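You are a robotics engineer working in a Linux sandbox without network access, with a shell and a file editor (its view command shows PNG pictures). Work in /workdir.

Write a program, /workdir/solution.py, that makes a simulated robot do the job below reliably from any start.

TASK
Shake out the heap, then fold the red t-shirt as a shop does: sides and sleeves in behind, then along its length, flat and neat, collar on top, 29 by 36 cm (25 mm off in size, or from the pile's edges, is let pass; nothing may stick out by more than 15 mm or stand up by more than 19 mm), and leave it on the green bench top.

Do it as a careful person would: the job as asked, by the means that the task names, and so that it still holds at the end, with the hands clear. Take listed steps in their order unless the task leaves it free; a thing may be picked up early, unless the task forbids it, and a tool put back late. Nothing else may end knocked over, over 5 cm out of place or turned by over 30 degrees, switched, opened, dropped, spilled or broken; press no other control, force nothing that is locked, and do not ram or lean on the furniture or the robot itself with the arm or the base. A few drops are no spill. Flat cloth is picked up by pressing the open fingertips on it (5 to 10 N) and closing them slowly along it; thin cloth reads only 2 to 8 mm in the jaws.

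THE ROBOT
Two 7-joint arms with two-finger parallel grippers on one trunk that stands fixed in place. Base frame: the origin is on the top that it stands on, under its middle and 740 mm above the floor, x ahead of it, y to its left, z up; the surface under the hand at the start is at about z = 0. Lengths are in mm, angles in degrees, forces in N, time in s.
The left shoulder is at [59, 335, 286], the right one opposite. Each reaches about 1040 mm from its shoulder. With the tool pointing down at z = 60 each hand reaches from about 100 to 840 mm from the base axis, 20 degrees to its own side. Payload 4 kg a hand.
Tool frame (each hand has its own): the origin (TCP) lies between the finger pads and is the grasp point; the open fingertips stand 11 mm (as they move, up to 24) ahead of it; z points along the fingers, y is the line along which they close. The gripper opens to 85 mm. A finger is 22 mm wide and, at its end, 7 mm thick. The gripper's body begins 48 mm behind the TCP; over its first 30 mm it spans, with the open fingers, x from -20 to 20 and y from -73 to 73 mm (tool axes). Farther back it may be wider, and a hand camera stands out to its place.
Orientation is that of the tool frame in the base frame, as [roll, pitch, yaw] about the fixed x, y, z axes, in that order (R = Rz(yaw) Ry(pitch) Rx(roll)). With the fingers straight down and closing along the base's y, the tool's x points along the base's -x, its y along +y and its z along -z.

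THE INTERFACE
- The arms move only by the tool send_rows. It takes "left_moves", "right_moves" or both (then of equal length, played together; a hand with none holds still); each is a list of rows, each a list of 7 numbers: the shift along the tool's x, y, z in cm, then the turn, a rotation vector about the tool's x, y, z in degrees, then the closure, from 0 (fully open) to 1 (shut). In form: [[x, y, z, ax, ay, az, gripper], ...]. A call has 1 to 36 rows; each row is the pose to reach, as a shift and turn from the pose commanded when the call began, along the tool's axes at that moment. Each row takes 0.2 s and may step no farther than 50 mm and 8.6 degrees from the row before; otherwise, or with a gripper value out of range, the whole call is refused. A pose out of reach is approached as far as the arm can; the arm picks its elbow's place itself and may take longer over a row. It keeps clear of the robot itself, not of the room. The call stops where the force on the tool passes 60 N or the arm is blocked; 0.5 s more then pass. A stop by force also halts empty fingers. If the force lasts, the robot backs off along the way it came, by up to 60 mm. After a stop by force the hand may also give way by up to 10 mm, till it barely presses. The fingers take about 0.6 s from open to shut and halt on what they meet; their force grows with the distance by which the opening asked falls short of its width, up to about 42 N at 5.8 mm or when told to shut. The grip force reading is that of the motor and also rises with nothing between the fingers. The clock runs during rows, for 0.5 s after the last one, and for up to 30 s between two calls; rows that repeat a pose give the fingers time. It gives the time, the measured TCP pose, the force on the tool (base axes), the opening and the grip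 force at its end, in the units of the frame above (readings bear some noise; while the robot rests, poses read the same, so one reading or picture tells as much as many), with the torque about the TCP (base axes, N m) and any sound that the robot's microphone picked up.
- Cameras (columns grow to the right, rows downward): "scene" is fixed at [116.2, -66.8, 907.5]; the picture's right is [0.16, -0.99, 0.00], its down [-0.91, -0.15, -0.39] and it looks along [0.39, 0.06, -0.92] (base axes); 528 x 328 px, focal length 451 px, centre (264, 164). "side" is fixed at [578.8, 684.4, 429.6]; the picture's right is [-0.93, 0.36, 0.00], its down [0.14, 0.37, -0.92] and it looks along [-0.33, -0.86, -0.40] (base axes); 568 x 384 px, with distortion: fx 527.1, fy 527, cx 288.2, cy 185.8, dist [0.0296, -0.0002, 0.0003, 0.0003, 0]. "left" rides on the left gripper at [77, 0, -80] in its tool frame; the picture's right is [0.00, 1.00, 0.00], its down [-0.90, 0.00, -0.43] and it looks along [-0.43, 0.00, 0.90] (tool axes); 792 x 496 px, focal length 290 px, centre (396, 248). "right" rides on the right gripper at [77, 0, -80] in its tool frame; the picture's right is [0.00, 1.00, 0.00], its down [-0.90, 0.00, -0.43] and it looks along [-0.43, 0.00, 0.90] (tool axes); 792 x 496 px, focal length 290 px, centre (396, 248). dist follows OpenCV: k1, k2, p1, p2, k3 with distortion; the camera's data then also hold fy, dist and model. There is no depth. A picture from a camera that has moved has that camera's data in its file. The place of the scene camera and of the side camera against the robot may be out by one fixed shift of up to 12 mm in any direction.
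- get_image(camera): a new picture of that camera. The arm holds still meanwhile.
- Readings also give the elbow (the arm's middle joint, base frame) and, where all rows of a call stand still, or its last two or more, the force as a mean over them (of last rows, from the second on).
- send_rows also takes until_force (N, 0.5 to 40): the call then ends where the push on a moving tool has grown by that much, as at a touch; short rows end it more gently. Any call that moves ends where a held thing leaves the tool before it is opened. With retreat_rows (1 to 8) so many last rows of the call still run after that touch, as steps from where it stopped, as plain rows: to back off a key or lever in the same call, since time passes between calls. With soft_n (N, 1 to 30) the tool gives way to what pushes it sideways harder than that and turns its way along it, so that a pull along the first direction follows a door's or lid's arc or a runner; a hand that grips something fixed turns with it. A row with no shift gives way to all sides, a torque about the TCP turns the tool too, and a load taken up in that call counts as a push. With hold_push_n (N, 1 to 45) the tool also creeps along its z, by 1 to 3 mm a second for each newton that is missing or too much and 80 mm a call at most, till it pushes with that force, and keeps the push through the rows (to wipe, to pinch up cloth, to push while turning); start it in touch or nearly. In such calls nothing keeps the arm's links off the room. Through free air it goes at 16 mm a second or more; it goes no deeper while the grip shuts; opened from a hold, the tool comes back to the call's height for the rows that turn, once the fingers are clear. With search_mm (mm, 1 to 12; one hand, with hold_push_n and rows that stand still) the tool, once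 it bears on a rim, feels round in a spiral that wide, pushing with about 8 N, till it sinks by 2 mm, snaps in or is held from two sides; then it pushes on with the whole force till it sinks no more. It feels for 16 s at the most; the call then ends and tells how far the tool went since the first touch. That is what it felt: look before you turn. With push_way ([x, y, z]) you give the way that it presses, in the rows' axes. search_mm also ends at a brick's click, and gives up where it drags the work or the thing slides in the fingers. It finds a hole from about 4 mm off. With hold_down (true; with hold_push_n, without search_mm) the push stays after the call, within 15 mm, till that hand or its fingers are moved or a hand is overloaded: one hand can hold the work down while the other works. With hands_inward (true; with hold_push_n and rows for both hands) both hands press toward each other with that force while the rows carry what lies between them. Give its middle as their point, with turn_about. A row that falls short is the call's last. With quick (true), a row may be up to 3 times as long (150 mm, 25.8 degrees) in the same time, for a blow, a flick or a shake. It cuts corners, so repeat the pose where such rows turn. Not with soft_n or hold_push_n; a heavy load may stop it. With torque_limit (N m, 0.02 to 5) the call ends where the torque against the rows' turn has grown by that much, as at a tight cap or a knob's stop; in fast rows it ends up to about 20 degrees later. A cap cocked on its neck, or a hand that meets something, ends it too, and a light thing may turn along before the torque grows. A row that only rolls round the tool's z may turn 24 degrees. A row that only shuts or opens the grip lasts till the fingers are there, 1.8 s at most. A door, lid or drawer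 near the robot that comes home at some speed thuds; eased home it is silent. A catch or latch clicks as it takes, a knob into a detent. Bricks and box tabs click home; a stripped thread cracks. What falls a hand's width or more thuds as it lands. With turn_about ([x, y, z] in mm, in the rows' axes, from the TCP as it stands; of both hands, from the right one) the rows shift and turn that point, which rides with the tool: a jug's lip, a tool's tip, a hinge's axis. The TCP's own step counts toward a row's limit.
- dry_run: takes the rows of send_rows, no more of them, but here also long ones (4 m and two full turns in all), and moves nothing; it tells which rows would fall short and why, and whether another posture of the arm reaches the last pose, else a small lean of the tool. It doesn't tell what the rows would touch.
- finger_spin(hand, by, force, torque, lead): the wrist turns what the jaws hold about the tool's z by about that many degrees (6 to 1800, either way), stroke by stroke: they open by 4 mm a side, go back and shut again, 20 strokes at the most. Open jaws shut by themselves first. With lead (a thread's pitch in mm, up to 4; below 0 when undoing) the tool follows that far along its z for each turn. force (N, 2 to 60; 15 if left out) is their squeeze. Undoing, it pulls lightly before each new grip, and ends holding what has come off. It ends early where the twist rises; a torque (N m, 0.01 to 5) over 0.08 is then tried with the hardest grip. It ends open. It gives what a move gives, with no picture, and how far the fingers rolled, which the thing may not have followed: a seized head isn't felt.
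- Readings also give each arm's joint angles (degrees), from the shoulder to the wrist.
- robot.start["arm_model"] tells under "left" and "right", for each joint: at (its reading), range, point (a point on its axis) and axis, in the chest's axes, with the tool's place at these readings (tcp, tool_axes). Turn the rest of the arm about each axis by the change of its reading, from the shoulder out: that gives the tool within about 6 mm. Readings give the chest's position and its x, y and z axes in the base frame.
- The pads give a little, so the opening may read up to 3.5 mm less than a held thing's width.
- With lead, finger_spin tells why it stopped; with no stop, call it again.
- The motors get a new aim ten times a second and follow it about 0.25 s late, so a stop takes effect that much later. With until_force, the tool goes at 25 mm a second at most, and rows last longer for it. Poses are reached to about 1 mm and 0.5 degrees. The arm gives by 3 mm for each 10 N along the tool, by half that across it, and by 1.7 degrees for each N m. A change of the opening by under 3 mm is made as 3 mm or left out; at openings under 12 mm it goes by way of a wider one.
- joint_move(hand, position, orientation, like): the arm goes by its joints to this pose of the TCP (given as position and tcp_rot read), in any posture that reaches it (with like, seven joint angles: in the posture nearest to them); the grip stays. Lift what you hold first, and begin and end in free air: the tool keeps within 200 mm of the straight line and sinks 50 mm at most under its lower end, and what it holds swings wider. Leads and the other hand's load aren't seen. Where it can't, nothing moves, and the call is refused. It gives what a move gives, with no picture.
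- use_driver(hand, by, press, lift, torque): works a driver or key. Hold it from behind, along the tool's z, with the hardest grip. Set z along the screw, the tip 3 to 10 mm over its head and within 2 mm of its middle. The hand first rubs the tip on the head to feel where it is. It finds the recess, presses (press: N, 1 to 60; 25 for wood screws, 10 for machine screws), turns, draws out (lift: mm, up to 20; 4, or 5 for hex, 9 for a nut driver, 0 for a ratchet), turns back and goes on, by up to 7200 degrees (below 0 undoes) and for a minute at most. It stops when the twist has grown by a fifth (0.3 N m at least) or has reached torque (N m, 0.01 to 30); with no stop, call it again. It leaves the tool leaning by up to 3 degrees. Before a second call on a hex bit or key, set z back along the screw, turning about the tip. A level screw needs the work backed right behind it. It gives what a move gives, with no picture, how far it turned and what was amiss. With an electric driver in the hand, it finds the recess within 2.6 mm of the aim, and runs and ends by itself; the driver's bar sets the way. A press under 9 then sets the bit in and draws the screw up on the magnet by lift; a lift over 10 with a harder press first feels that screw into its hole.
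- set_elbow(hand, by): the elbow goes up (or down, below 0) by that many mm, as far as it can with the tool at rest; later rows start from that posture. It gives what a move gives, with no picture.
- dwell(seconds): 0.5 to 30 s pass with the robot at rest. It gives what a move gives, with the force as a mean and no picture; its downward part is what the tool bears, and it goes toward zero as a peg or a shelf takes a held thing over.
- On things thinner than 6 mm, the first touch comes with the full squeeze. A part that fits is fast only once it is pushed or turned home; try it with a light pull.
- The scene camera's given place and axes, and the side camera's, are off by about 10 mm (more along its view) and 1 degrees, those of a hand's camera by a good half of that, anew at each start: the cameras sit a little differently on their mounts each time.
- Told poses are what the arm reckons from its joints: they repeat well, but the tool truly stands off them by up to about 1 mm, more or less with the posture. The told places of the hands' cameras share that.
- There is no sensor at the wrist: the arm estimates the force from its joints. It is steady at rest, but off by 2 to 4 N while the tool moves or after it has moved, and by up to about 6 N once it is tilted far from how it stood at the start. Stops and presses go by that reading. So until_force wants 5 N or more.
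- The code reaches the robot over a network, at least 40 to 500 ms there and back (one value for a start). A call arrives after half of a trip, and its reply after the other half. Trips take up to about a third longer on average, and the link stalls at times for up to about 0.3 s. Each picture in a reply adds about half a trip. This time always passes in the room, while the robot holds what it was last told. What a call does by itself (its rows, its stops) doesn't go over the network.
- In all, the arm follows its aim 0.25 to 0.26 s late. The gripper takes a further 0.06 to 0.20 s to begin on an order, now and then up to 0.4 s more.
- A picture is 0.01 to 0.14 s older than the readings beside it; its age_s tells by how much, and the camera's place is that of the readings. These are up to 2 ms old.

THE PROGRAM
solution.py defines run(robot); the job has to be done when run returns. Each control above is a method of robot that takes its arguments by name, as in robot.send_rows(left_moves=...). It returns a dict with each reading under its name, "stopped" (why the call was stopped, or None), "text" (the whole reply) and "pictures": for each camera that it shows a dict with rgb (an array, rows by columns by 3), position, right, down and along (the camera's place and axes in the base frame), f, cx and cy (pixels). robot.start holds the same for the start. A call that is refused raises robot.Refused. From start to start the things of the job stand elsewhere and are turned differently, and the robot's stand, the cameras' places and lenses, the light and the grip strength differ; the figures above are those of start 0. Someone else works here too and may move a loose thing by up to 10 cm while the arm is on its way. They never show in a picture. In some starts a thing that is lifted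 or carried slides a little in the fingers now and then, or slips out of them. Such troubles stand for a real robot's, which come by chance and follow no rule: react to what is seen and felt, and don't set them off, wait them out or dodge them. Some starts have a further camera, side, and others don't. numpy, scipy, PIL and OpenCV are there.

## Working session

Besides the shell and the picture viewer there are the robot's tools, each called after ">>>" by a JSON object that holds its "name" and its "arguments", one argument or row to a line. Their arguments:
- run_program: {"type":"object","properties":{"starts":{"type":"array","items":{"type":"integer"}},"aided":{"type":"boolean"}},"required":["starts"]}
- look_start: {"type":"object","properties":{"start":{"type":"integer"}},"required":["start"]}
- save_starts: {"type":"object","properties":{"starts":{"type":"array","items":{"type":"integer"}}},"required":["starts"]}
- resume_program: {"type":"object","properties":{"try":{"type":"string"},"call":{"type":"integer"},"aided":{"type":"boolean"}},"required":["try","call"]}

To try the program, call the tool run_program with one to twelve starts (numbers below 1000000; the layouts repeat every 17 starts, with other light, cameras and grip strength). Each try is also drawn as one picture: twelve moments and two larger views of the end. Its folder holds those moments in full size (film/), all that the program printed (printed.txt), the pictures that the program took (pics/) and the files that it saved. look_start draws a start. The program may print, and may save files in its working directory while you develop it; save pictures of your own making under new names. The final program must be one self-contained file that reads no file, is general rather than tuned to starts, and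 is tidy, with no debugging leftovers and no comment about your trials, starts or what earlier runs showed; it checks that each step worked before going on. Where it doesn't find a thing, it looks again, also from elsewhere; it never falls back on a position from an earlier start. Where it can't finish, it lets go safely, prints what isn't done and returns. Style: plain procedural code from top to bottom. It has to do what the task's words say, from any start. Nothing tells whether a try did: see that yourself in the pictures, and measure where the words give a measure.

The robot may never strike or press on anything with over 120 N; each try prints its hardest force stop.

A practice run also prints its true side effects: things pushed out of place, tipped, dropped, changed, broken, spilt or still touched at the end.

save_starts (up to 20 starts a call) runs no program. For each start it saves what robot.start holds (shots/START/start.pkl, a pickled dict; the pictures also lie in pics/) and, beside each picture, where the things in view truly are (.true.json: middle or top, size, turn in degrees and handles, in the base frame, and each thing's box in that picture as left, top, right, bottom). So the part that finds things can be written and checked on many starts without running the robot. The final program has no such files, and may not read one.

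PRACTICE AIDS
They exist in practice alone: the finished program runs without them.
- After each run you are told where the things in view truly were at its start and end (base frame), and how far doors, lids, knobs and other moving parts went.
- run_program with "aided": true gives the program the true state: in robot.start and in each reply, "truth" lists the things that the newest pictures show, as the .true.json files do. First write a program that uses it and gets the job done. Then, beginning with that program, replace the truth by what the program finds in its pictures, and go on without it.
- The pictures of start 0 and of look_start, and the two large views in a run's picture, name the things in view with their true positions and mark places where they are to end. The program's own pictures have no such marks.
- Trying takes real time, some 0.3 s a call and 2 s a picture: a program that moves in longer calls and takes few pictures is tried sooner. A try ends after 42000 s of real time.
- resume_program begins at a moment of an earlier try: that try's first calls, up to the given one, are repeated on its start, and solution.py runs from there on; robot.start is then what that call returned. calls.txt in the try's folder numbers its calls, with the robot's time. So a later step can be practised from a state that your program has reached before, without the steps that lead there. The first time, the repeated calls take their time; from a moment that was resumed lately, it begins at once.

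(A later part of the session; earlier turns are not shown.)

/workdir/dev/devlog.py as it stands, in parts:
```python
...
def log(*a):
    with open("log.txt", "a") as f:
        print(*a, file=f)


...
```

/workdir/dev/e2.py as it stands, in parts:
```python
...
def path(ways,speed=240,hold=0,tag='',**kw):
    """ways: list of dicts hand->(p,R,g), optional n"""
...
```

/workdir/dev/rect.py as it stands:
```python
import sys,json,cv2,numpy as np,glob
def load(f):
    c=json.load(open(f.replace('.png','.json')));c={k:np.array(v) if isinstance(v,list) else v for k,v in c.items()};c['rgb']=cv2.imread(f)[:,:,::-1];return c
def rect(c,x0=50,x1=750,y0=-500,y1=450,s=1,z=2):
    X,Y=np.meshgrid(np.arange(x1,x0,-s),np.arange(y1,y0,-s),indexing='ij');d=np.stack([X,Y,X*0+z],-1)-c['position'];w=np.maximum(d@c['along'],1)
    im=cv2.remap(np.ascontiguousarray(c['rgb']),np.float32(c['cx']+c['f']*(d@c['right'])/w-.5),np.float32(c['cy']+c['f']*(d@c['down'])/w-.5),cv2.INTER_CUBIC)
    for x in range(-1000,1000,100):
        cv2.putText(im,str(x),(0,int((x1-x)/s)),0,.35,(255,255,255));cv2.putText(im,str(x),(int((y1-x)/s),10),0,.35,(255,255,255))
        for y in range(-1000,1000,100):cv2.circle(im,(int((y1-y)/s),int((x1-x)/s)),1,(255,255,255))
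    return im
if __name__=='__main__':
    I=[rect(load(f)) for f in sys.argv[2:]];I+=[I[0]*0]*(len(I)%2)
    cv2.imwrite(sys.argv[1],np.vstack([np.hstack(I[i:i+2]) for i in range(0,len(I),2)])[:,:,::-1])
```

View /workdir/runs/007_start0/film.png

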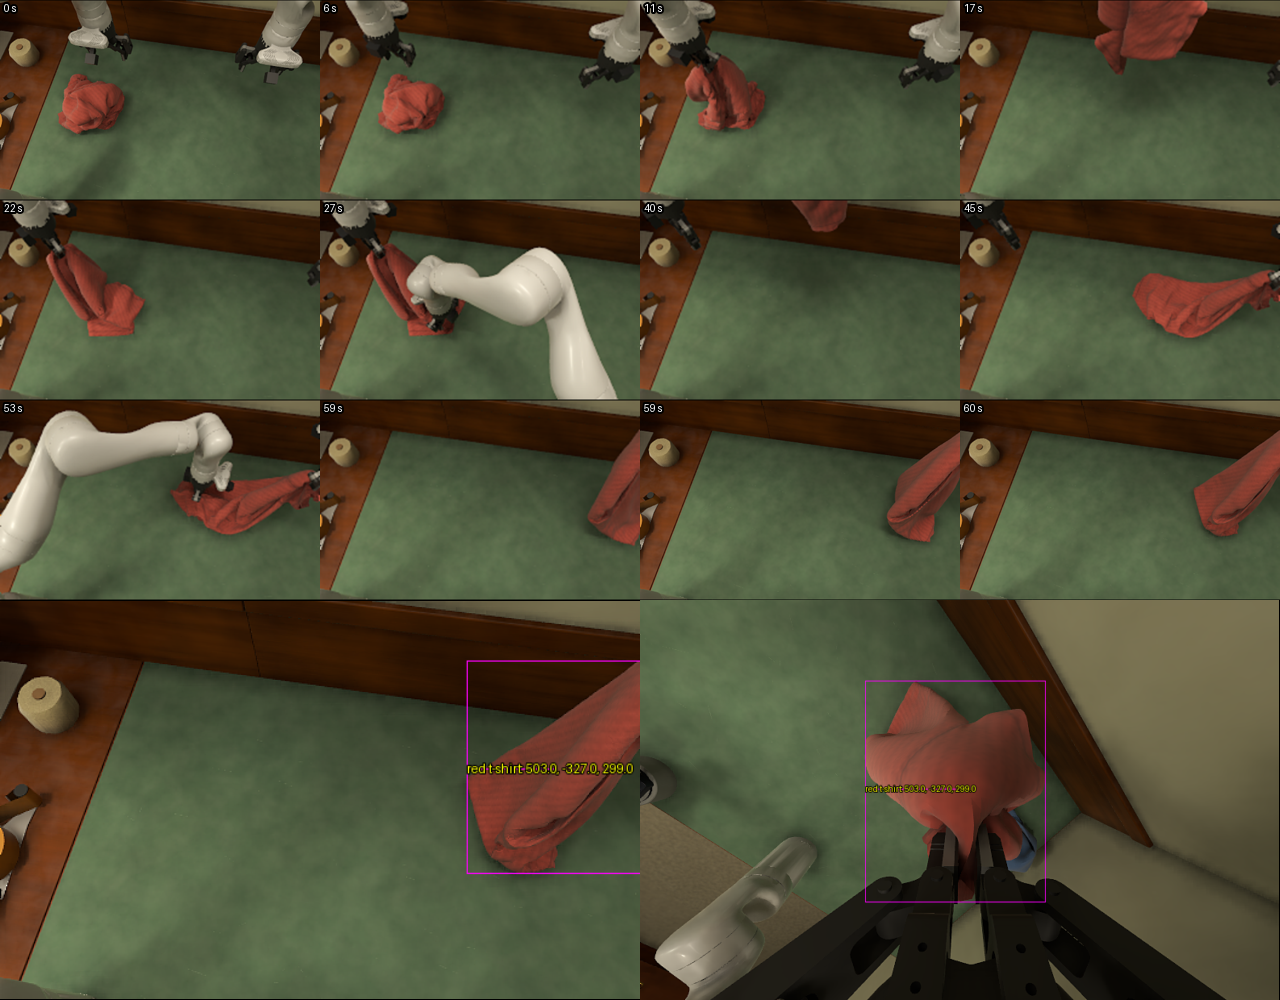

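```bash
cd /workdir; cat > dev/mont.py <<'E'
import sys,cv2,numpy as np
out,cols,w=sys.argv[1],int(sys.argv[2]),int(sys.argv[3]);I=[]
for f in sys.argv[4:]:
    im=cv2.imread(f);h=int(w*.64);im=cv2.resize(im,(w,h),interpolation=cv2.INTER_AREA);cv2.putText(im,f.replace('runs/','').replace('start','').replace('pics/','')[:-4],(2,12),0,.45,(255,255,255));I.append(im)
I+=[I[0]*0]*(-len(I)%cols);cv2.imwrite(out,np.vstack([np.hstack(I[i:i+cols]) for i in range(0,len(I),cols)]))
E
for n in 0 2 11 5 9 12; do echo $n $(ls runs/007_start$n/pics/ | grep png | grep -v ^000 | head -14); done; python3 dev/mont.py v/a.png 4 480 $(for n in 0 2 11 5 9 12; do ls runs/007_start$n/pics/*right.png | grep -v /000 | head -4; done)
```

```text
0 010_side.png 011_right.png 013_side.png 015_right.png 017_right.png 020_right.png 025_side.png 026_left.png 030_side.png 031_left.png 033_left.png 036_left.png 041_scene.png 042_side.png
2 008_side.png 009_right.png 012_side.png 013_right.png 015_right.png 019_right.png 023_side.png 024_left.png 027_side.png 028_left.png 031_left.png 035_left.png 040_scene.png 041_side.png
11 010_side.png 011_right.png 013_side.png 014_right.png 017_right.png 020_right.png 025_side.png 026_left.png 029_side.png 030_left.png 032_left.png 036_left.png 042_scene.png 043_side.png
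5 008_side.png 009_right.png 012_side.png 013_right.png 016_right.png 018_right.png 022_side.png 023_left.png 026_side.png 027_left.png 029_left.png 032_left.png 043_scene.png 044_side.png
9 010_side.png 011_right.png 013_side.png 014_right.png 017_right.png 019_right.png 025_side.png 026_left.png 028_side.png 029_left.png 032_left.png 034_left.png 041_scene.png 042_side.png
12 008_side.png 009_right.png 012_side.png 013_right.png 016_right.png 020_right.png 024_side.png 025_left.png 028_side.png 029_left.png 032_left.png 036_left.png 041_scene.png 042_side.png
```

View /workdir/v/a.png

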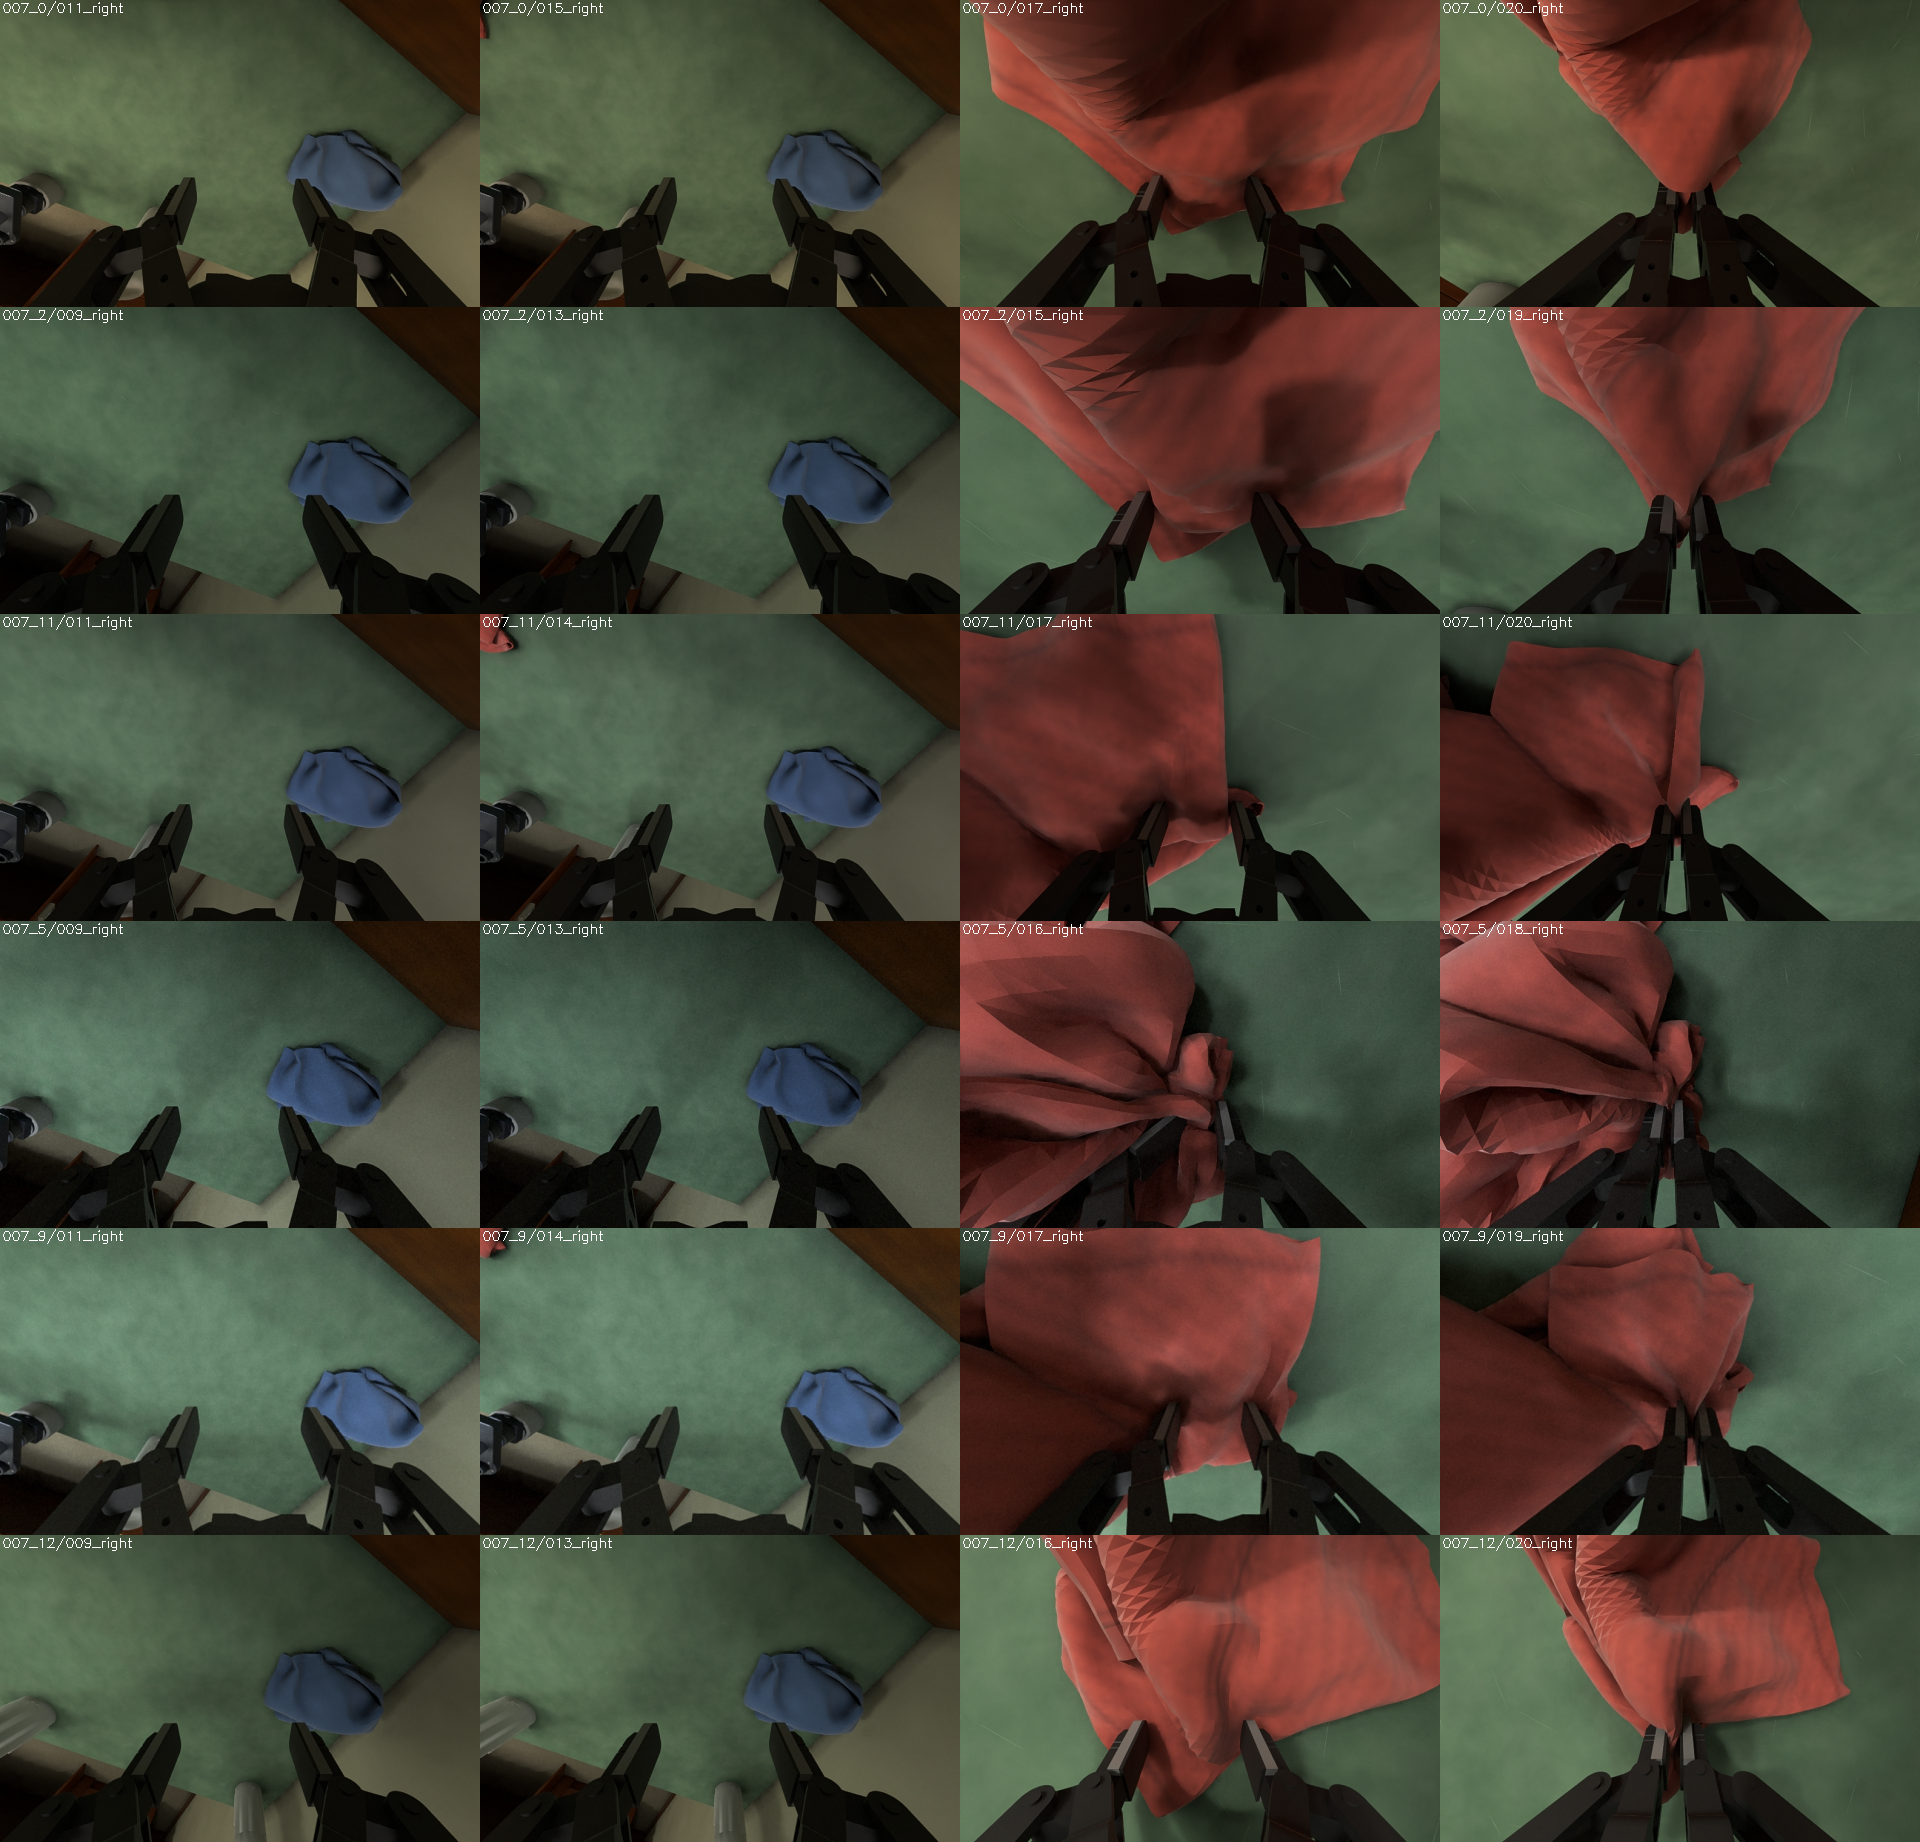

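```bash
cd /workdir; python3 dev/mont.py v/a.png 4 480 $(for n in 0 2 11 5 9 12; do ls runs/007_start$n/pics/*side.png | grep -v /000 | head -4; done)
```

```text
(no output)
```

View /workdir/v/a.png

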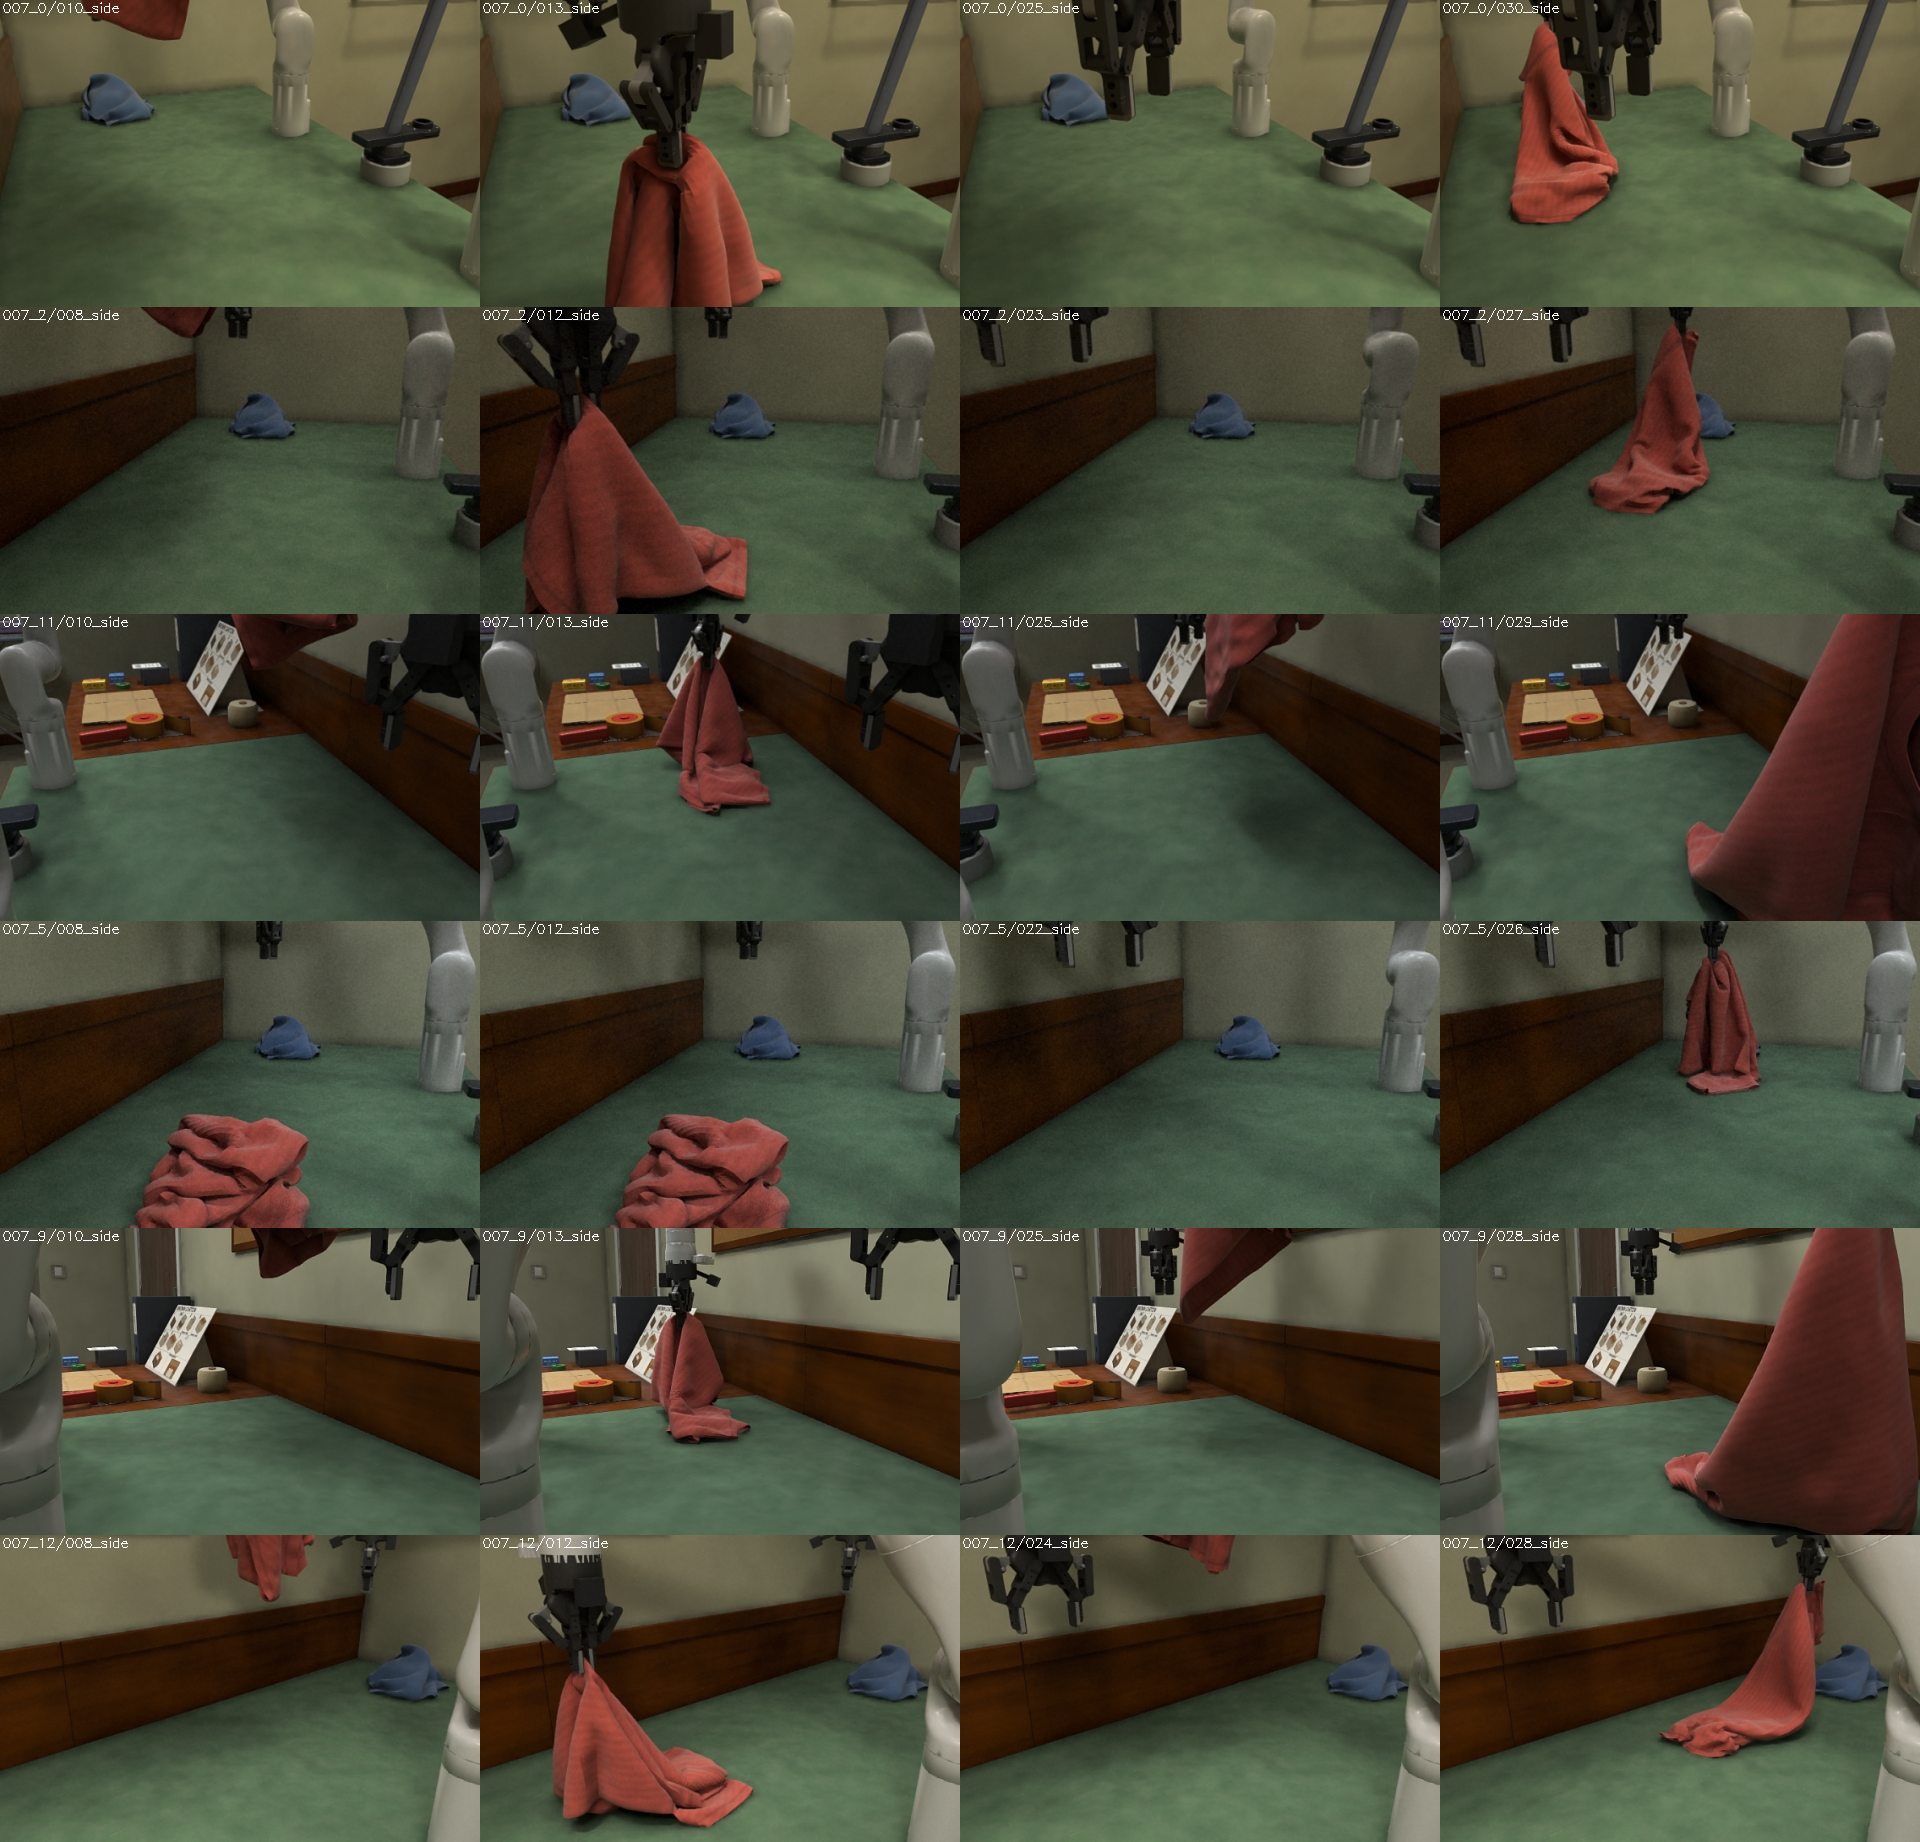

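```bash
cd /workdir; for n in 5; do echo == $n; tail -n +8 runs/007_start$n/log.txt | cut -c1-220 | sed -e 's/ q \[.*//' | head -42; done; for n in 9 12; do echo == $n; grep -A3 -E "pinch:|lowest" runs/007_start$n/log.txt | cut -c1-135 | sed -e 's/ q \[.*//' | grep -v "^--" | head -34; done; python3 dev/rect.py v/a.png runs/007_start9/pics/050_left.png runs/007_start9/pics/051_right.png
```

```text
== 5
#work:399 rows 14 clock 11.1 dt 5.5 real 132 miss 0  
    l [404.7, 313.7, 300.0] F [0.5, -1.4, 0.1] w 0.0
    T [[500, 308, 5], [392, 296, 2], [503, 430, 12], [464, 243, 1]] [301, 363, 4] 0.12 127.0
#work:404 rows 14 clock 14.7 dt 3.6 real 30 miss 1  
    l [480.1, -10.9, 780.5] F [-0.6, -1.1, -0.7] w 0.0
    r [489.7, -380.1, 330.6] F [-0.1, 0.9, -1.3] w 68.4
    T [[500, 308, 5], [392, 296, 2], [503, 430, 12], [464, 243, 1]] [301, 363, 4] 0.12 127.0
lowest 3 1.0
#work:414 rows 9 clock 18.4 dt 3.7 real 17 miss 1  
    l [480.7, 308.7, 598.8] F [-0.3, -1.2, 0.2] w 0.0
    T [[500, 308, 5], [392, 296, 2], [503, 430, 12], [464, 243, 1]] [301, 363, 4] 0.12 127.0
pinch {'right': [471.0, 274.0]} attempt 0 opt 0 0.0
#pinch:308 rows 21 clock 23.9 dt 5.5 real 110 miss 13  
    r [471.0, 278.3, 34.3] F [-1.8, 0.8, 14.8] w 42.8
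    T [[506, 312, 1], [394, 297, 2], [503, 431, 12], [468, 242, 1]] [300, 363, 4] 0.12 121.0
#pinch:315 rows 8 clock 27.8 dt 3.9 real 298 miss 13  
    r [471.6, 269.9, 67.9] F [-1.5, 0.2, -0.4] w 4.0
    T [[507, 308, 2], [394, 298, 2], [503, 431, 12], [464, 240, 1]] [300, 364, 4] 0.12 118.0
#work:420 rows 20 clock 33.5 dt 5.7 real 211 miss 6  
    l [490.7, 319.7, 330.0] F [-0.7, -1.7, 0.6] w 70.0
    r [474.5, -110.0, 649.2] F [-0.2, -0.8, -3.4] w 4.0
    T [[584, -66, 486], [568, 6, 346], [434, -129, 142], [555, -101, 367]] [480, -153, 294] 0.1 649.0
#work:404 rows 10 clock 36.2 dt 2.7 real 97 miss 6  
    r [473.9, -50.5, 949.9] F [-1.7, -1.3, -3.0] w 3.6
    T [[585, -68, 810], [596, 63, 686], [452, 14, 438], [532, -77, 643]] [476, -48, 575] 0.09 971.0
lowest 2 438.0
#work:414 rows 19 clock 42.0 dt 5.8 real 192 miss 4  
    r [476.0, -371.3, 333.1] F [-1.7, 1.1, -0.7] w 3.6
    T [[546, -414, 145], [552, -317, 2], [467, -172, 3], [485, -433, 41]] [422, -355, 3] 0.15 338.0
pinch {'left': [469.0, -204.0]} attempt 0 opt 0 0.0
#pinch:308 rows 18 clock 46.8 dt 4.8 real 161 miss 3  
    l [470.4, -205.8, 24.6] F [0.8, -0.2, 6.6] w 40.0
    T [[544, -416, 144], [552, -317, 2], [467, -174, 1], [479, -430, 41]] [422, -355, 3] 0.15 338.0
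#pinch:315 rows 8 clock 50.5 dt 3.7 real 153 miss 1  
    l [469.1, -204.5, 79.0] F [0.4, -0.9, 0.9] w 3.2
    T [[544, -415, 144], [557, -315, 2], [468, -172, 54], [479, -428, 40]] [423, -354, 3] 0.13 338.0
#stretch:347 rows 15 clock 54.6 dt 4.1 real 173 miss 10  
    l [478.9, 242.0, 540.5] F [-0.9, -15.0, 0.7] w 3.6
    r [475.7, -301.6, 541.7] F [1.5, 12.3, -1.5] w 3.6
    T [[514, -330, 343], [515, -153, 228], [467, 265, 509], [452, -334, 239]] [467, -16, 335] 0.13 544.0
#stretch:349 rows 1 clock 55.4 dt 0.8 real 42 miss 9  
    l [478.8, 255.9, 541.1] F [-1.4, -27.6, 0.6] w 3.6
== 9
lowest 2 349.0
#work:414 rows 16 clock 20.1 dt 4.1 real 165 miss 1  
    l [479.5, 310.6, 250.1] F [-1.8, -0.1, -2.2] w 8.1
    T [[545, 318, 2], [496, 309, 2], [415, 99, 1], [477, 56, 5]] [437, 114, 25] 0.14 272.0
#pinch:308 rows 18 clock 25.1 dt 5.0 real 209 miss 11  
    r [424.7, 126.5, 30.2] F [-0.1, 1.8, 14.7] w 47.3
    T [[544, 315, 2], [496, 309, 2], [417, 105, 0], [479, 58, 1]] [439, 118, 12] 0.13 273.0
#pinch:315 rows 10 clock 29.1 dt 4.0 real 245 miss 10  
    r [420.6, 119.8, 70.5] F [0.9, 0.5, 0.8] w 5.2
    T [[544, 315, 2], [496, 309, 2], [414, 99, 1], [465, 71, 8]] [438, 113, 24] 0.14 273.0
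#work:420 rows 18 clock 34.5 dt 5.4 real 198 miss 4  
lowest 1 261.0
#work:414 rows 15 clock 44.8 dt 4.7 real 140 miss 4  
    r [477.0, -368.0, 511.0] F [-0.5, 1.3, -1.0] w 4.7
    T [[498, -356, 4], [411, -53, 2], [588, -319, 13], [523, -388, 440]] [548, -303, 336] 0.2 508.0
#pinch:308 rows 16 clock 48.7 dt 3.9 real 122 miss 4  
    l [417.5, -79.8, 23.9] F [-1.8, 2.3, 7.9] w 45.5
    T [[498, -356, 5], [413, -54, 1], [588, -319, 13], [523, -388, 440]] [550, -304, 336] 0.2 508.0
#pinch:315 rows 10 clock 53.2 dt 4.5 real 150 miss 1  
    l [416.7, -78.2, 80.5] F [-1.3, 1.1, -0.5] w 3.9
    T [[495, -356, 7], [413, -76, 53], [588, -319, 12], [523, -388, 440]] [550, -305, 336] 0.2 508.0
#stretch:347 rows 13 clock 56.5 dt 3.3 real 131 miss 4  
#pinch:308 rows 27 clock 76.1 dt 6.6 real 21 miss 6  
    l [672.1, -116.7, 25.9] F [-2.6, 0.8, 5.0] w 45.5
    r [358.2, -253.1, 21.6] F [-0.4, -0.4, 6.0] w 45.5
    T [[415, 58, 2], [568, 308, 3], [270, -21, 2], [616, -367, 1]] [534, -230, 3] 0.4 51.0
#pinch:315 rows 10 clock 80.3 dt 4.2 real 19 miss 5  
    l [671.4, -116.0, 80.5] F [-2.6, 1.4, -0.6] w 0.0
    r [358.2, -252.9, 79.2] F [-0.3, 0.9, 0.2] w 0.0
    T [[415, 58, 2], [568, 308, 3], [270, -21, 2], [616, -367, 1]] [534, -230, 3] 0.4 51.0
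#pinch:321 rows 2 clock 81.5 dt 1.2 real 8 miss 5  
    l [671.0, -116.7, 85.8] F [-2.2, 0.4, -1.1] w 69.9
    r [357.9, -252.9, 84.1] F [0.2, 0.4, 0.5] w 69.9
    T [[415, 58, 2], [568, 308, 3], [270, -21, 2], [616, -367, 1]] [534, -230, 3] 0.4 51.0
== 12
lowest 2 327.0
#work:414 rows 16 clock 20.1 dt 5.5 real 230 miss 1  
    l [480.4, 640.7, 273.3] F [-0.2, 0.4, -1.5] w 7.6
    T [[553, 582, 2], [528, 602, 2], [368, 422, 1], [538, 420, 3]] [416, 454, 20] 0.17 275.0
#pinch:308 rows 18 clock 25.8 dt 5.7 real 195 miss 5  
    r [383.7, 451.6, 25.5] F [-0.3, -1.1, 5.8] w 60.1
    T [[553, 582, 2], [528, 602, 2], [369, 423, 1], [538, 420, 1]] [416, 456, 7] 0.17 275.0
#pinch:312 rows 7 clock 34.4 dt 8.6 real 370 miss 9 {'hold_push_n': 7} 
    r [384.7, 452.7, 29.4] F [1.3, -1.1, 7.5] w 7.3
    T [[553, 582, 2], [528, 602, 2], [366, 429, 8], [516, 416, 1]] [396, 473, 7] 0.16 275.0
#pinch:313 rows 3 clock 35.7 dt 1.3 real 57 miss 10  
    r [380.5, 448.5, 70.0] F [-1.0, -0.5, -0.7] w 6.9
    T [[553, 582, 2], [528, 602, 2], [365, 422, 42], [503, 414, 1]] [391, 469, 44] 0.16 275.0
#work:420 rows 18 clock 41.0 dt 5.3 real 212 miss 2  
lowest 1 437.0
#work:414 rows 19 clock 48.8 dt 5.4 real 212 miss 2  
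    r [481.2, -38.4, 333.9] F [-1.2, 1.6, -1.2] w 6.3
    T [[554, 356, 22], [546, 231, 2], [457, -67, 326], [499, -101, 200]] [485, -41, 299] 0.22 340.0
#pinch:308 rows 17 clock 53.8 dt 5.0 real 202 miss 4  
    l [540.1, 198.2, 23.9] F [-0.6, -0.1, 3.4] w 60.4
    T [[559, 354, 20], [545, 231, 1], [457, -65, 325], [498, -101, 200]] [485, -40, 298] 0.22 340.0
#pinch:312 rows 7 clock 62.8 dt 9.0 real 435 miss 9 {'hold_push_n': 7} 
    l [540.2, 198.2, 29.2] F [-2.4, -1.2, 7.7] w 8.2
    T [[579, 343, 16], [545, 231, 1], [456, -65, 325], [501, -100, 199]] [485, -40, 298] 0.2 339.0
#pinch:313 rows 3 clock 64.9 dt 2.1 real 90 miss 5  
    l [537.7, 200.9, 75.5] F [-1.8, -0.1, 0.1] w 7.6
    T [[586, 331, 9], [542, 230, 42], [457, -66, 325], [498, -102, 201]] [485, -40, 298] 0.2 339.0
#stretch:347 rows 18 clock 69.6 dt 4.7 real 187 miss 46  stopped in row 17 (right hand): the held thing left the tool; the commanded po
```

View /workdir/v/a.png

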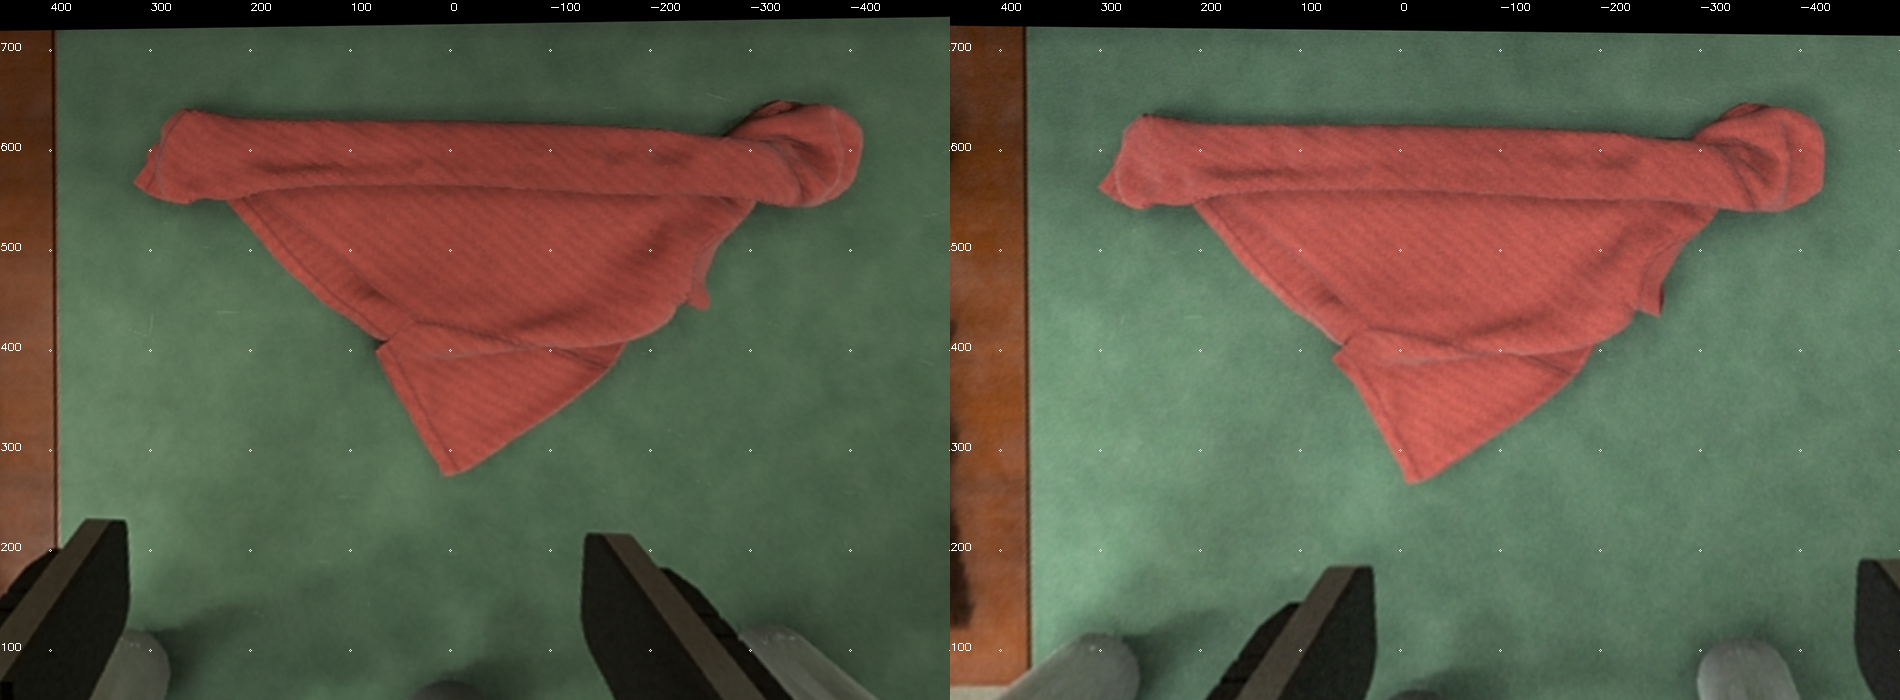

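```bash
cd /workdir; grep -h "stopped in" runs/007_start*/log.txt | cut -c1-400; cat runs/007_start5/calls.txt | tail -22 | cut -c1-200; python3 - <<'E'
import sys;sys.path.insert(0,'dev')
from rect import *
I=[rect(load(f),330,600,-400,-130,.45) for f in ('runs/007_start11/pics/051_left.png','runs/007_start11/pics/052_right.png','runs/007_start11/pics/049_scene.png')]
G=[]
for im in I:
    r=np.log(im[...,0].astype(np.float32)+5);d=cv2.GaussianBlur(r,(0,0),3)-cv2.GaussianBlur(r,(0,0),14);G.append(np.repeat(np.clip(128+d*1200,0,255)[...,None],3,2).astype(np.uint8))
cv2.imwrite('v/a.png',np.vstack([np.hstack(I),np.hstack(G)])[:,:,::-1])
E
```

```text
#stretch:354 rows 1 clock 59.0 dt 1.1 real 63 miss 15  stopped in row 1 (left hand): the held thing left the tool; the commanded pose is now the measured one
#stretch:347 rows 18 clock 69.6 dt 4.7 real 187 miss 46  stopped in row 17 (right hand): the held thing left the tool; the commanded pose is now the measured one
#stretch:347 rows 14 clock 68.5 dt 3.6 real 143 miss 4  stopped in row 14 (left hand): the held thing left the tool; the commanded pose is now the measured one
#stretch:354 rows 1 clock 56.8 dt 1.4 real 63 miss 38  stopped in row 1 (left hand): the arm was blocked; the commanded pose is now the measured one
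#stretch:354 rows 2 clock 58.4 dt 1.6 real 70 miss 53  stopped in row 2 (left hand): the arm was blocked; the commanded pose is now the measured one
#stretch:354 rows 2 clock 60.0 dt 1.6 real 72 miss 48  stopped in row 2 (left hand): the arm was blocked; the commanded pose is now the measured one
#stretch:354 rows 2 clock 61.5 dt 1.5 real 66 miss 67  stopped in row 2 (right hand): the arm was blocked; the commanded pose is now the measured one
#stretch:354 rows 2 clock 62.9 dt 1.4 real 56 miss 81  stopped in row 2 (right hand): the arm was blocked; the commanded pose is now the measured one
#stretch:354 rows 3 clock 64.0 dt 1.1 real 59 miss 72  stopped in row 3 (left hand): the force on the tool passed its limit at 61 N (the readings are from after the stop); the commanded pose is now the measured one
16 36.2 s send_rows
17 36.4 s get_image
18 36.6 s get_image
19 42.0 s send_rows
20 42.1 s get_image
21 42.4 s get_image
22 46.8 s send_rows
23 47.0 s get_image
24 50.5 s send_rows
25 50.7 s get_image
26 54.6 s send_rows
27 55.4 s send_rows
28 56.8 s send_rows
29 58.4 s send_rows
30 60.0 s send_rows
31 61.5 s send_rows
32 62.9 s send_rows
33 64.0 s send_rows
34 64.2 s get_image
35 64.5 s get_image
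36 64.8 s get_image
37 65.0 s get_image
```

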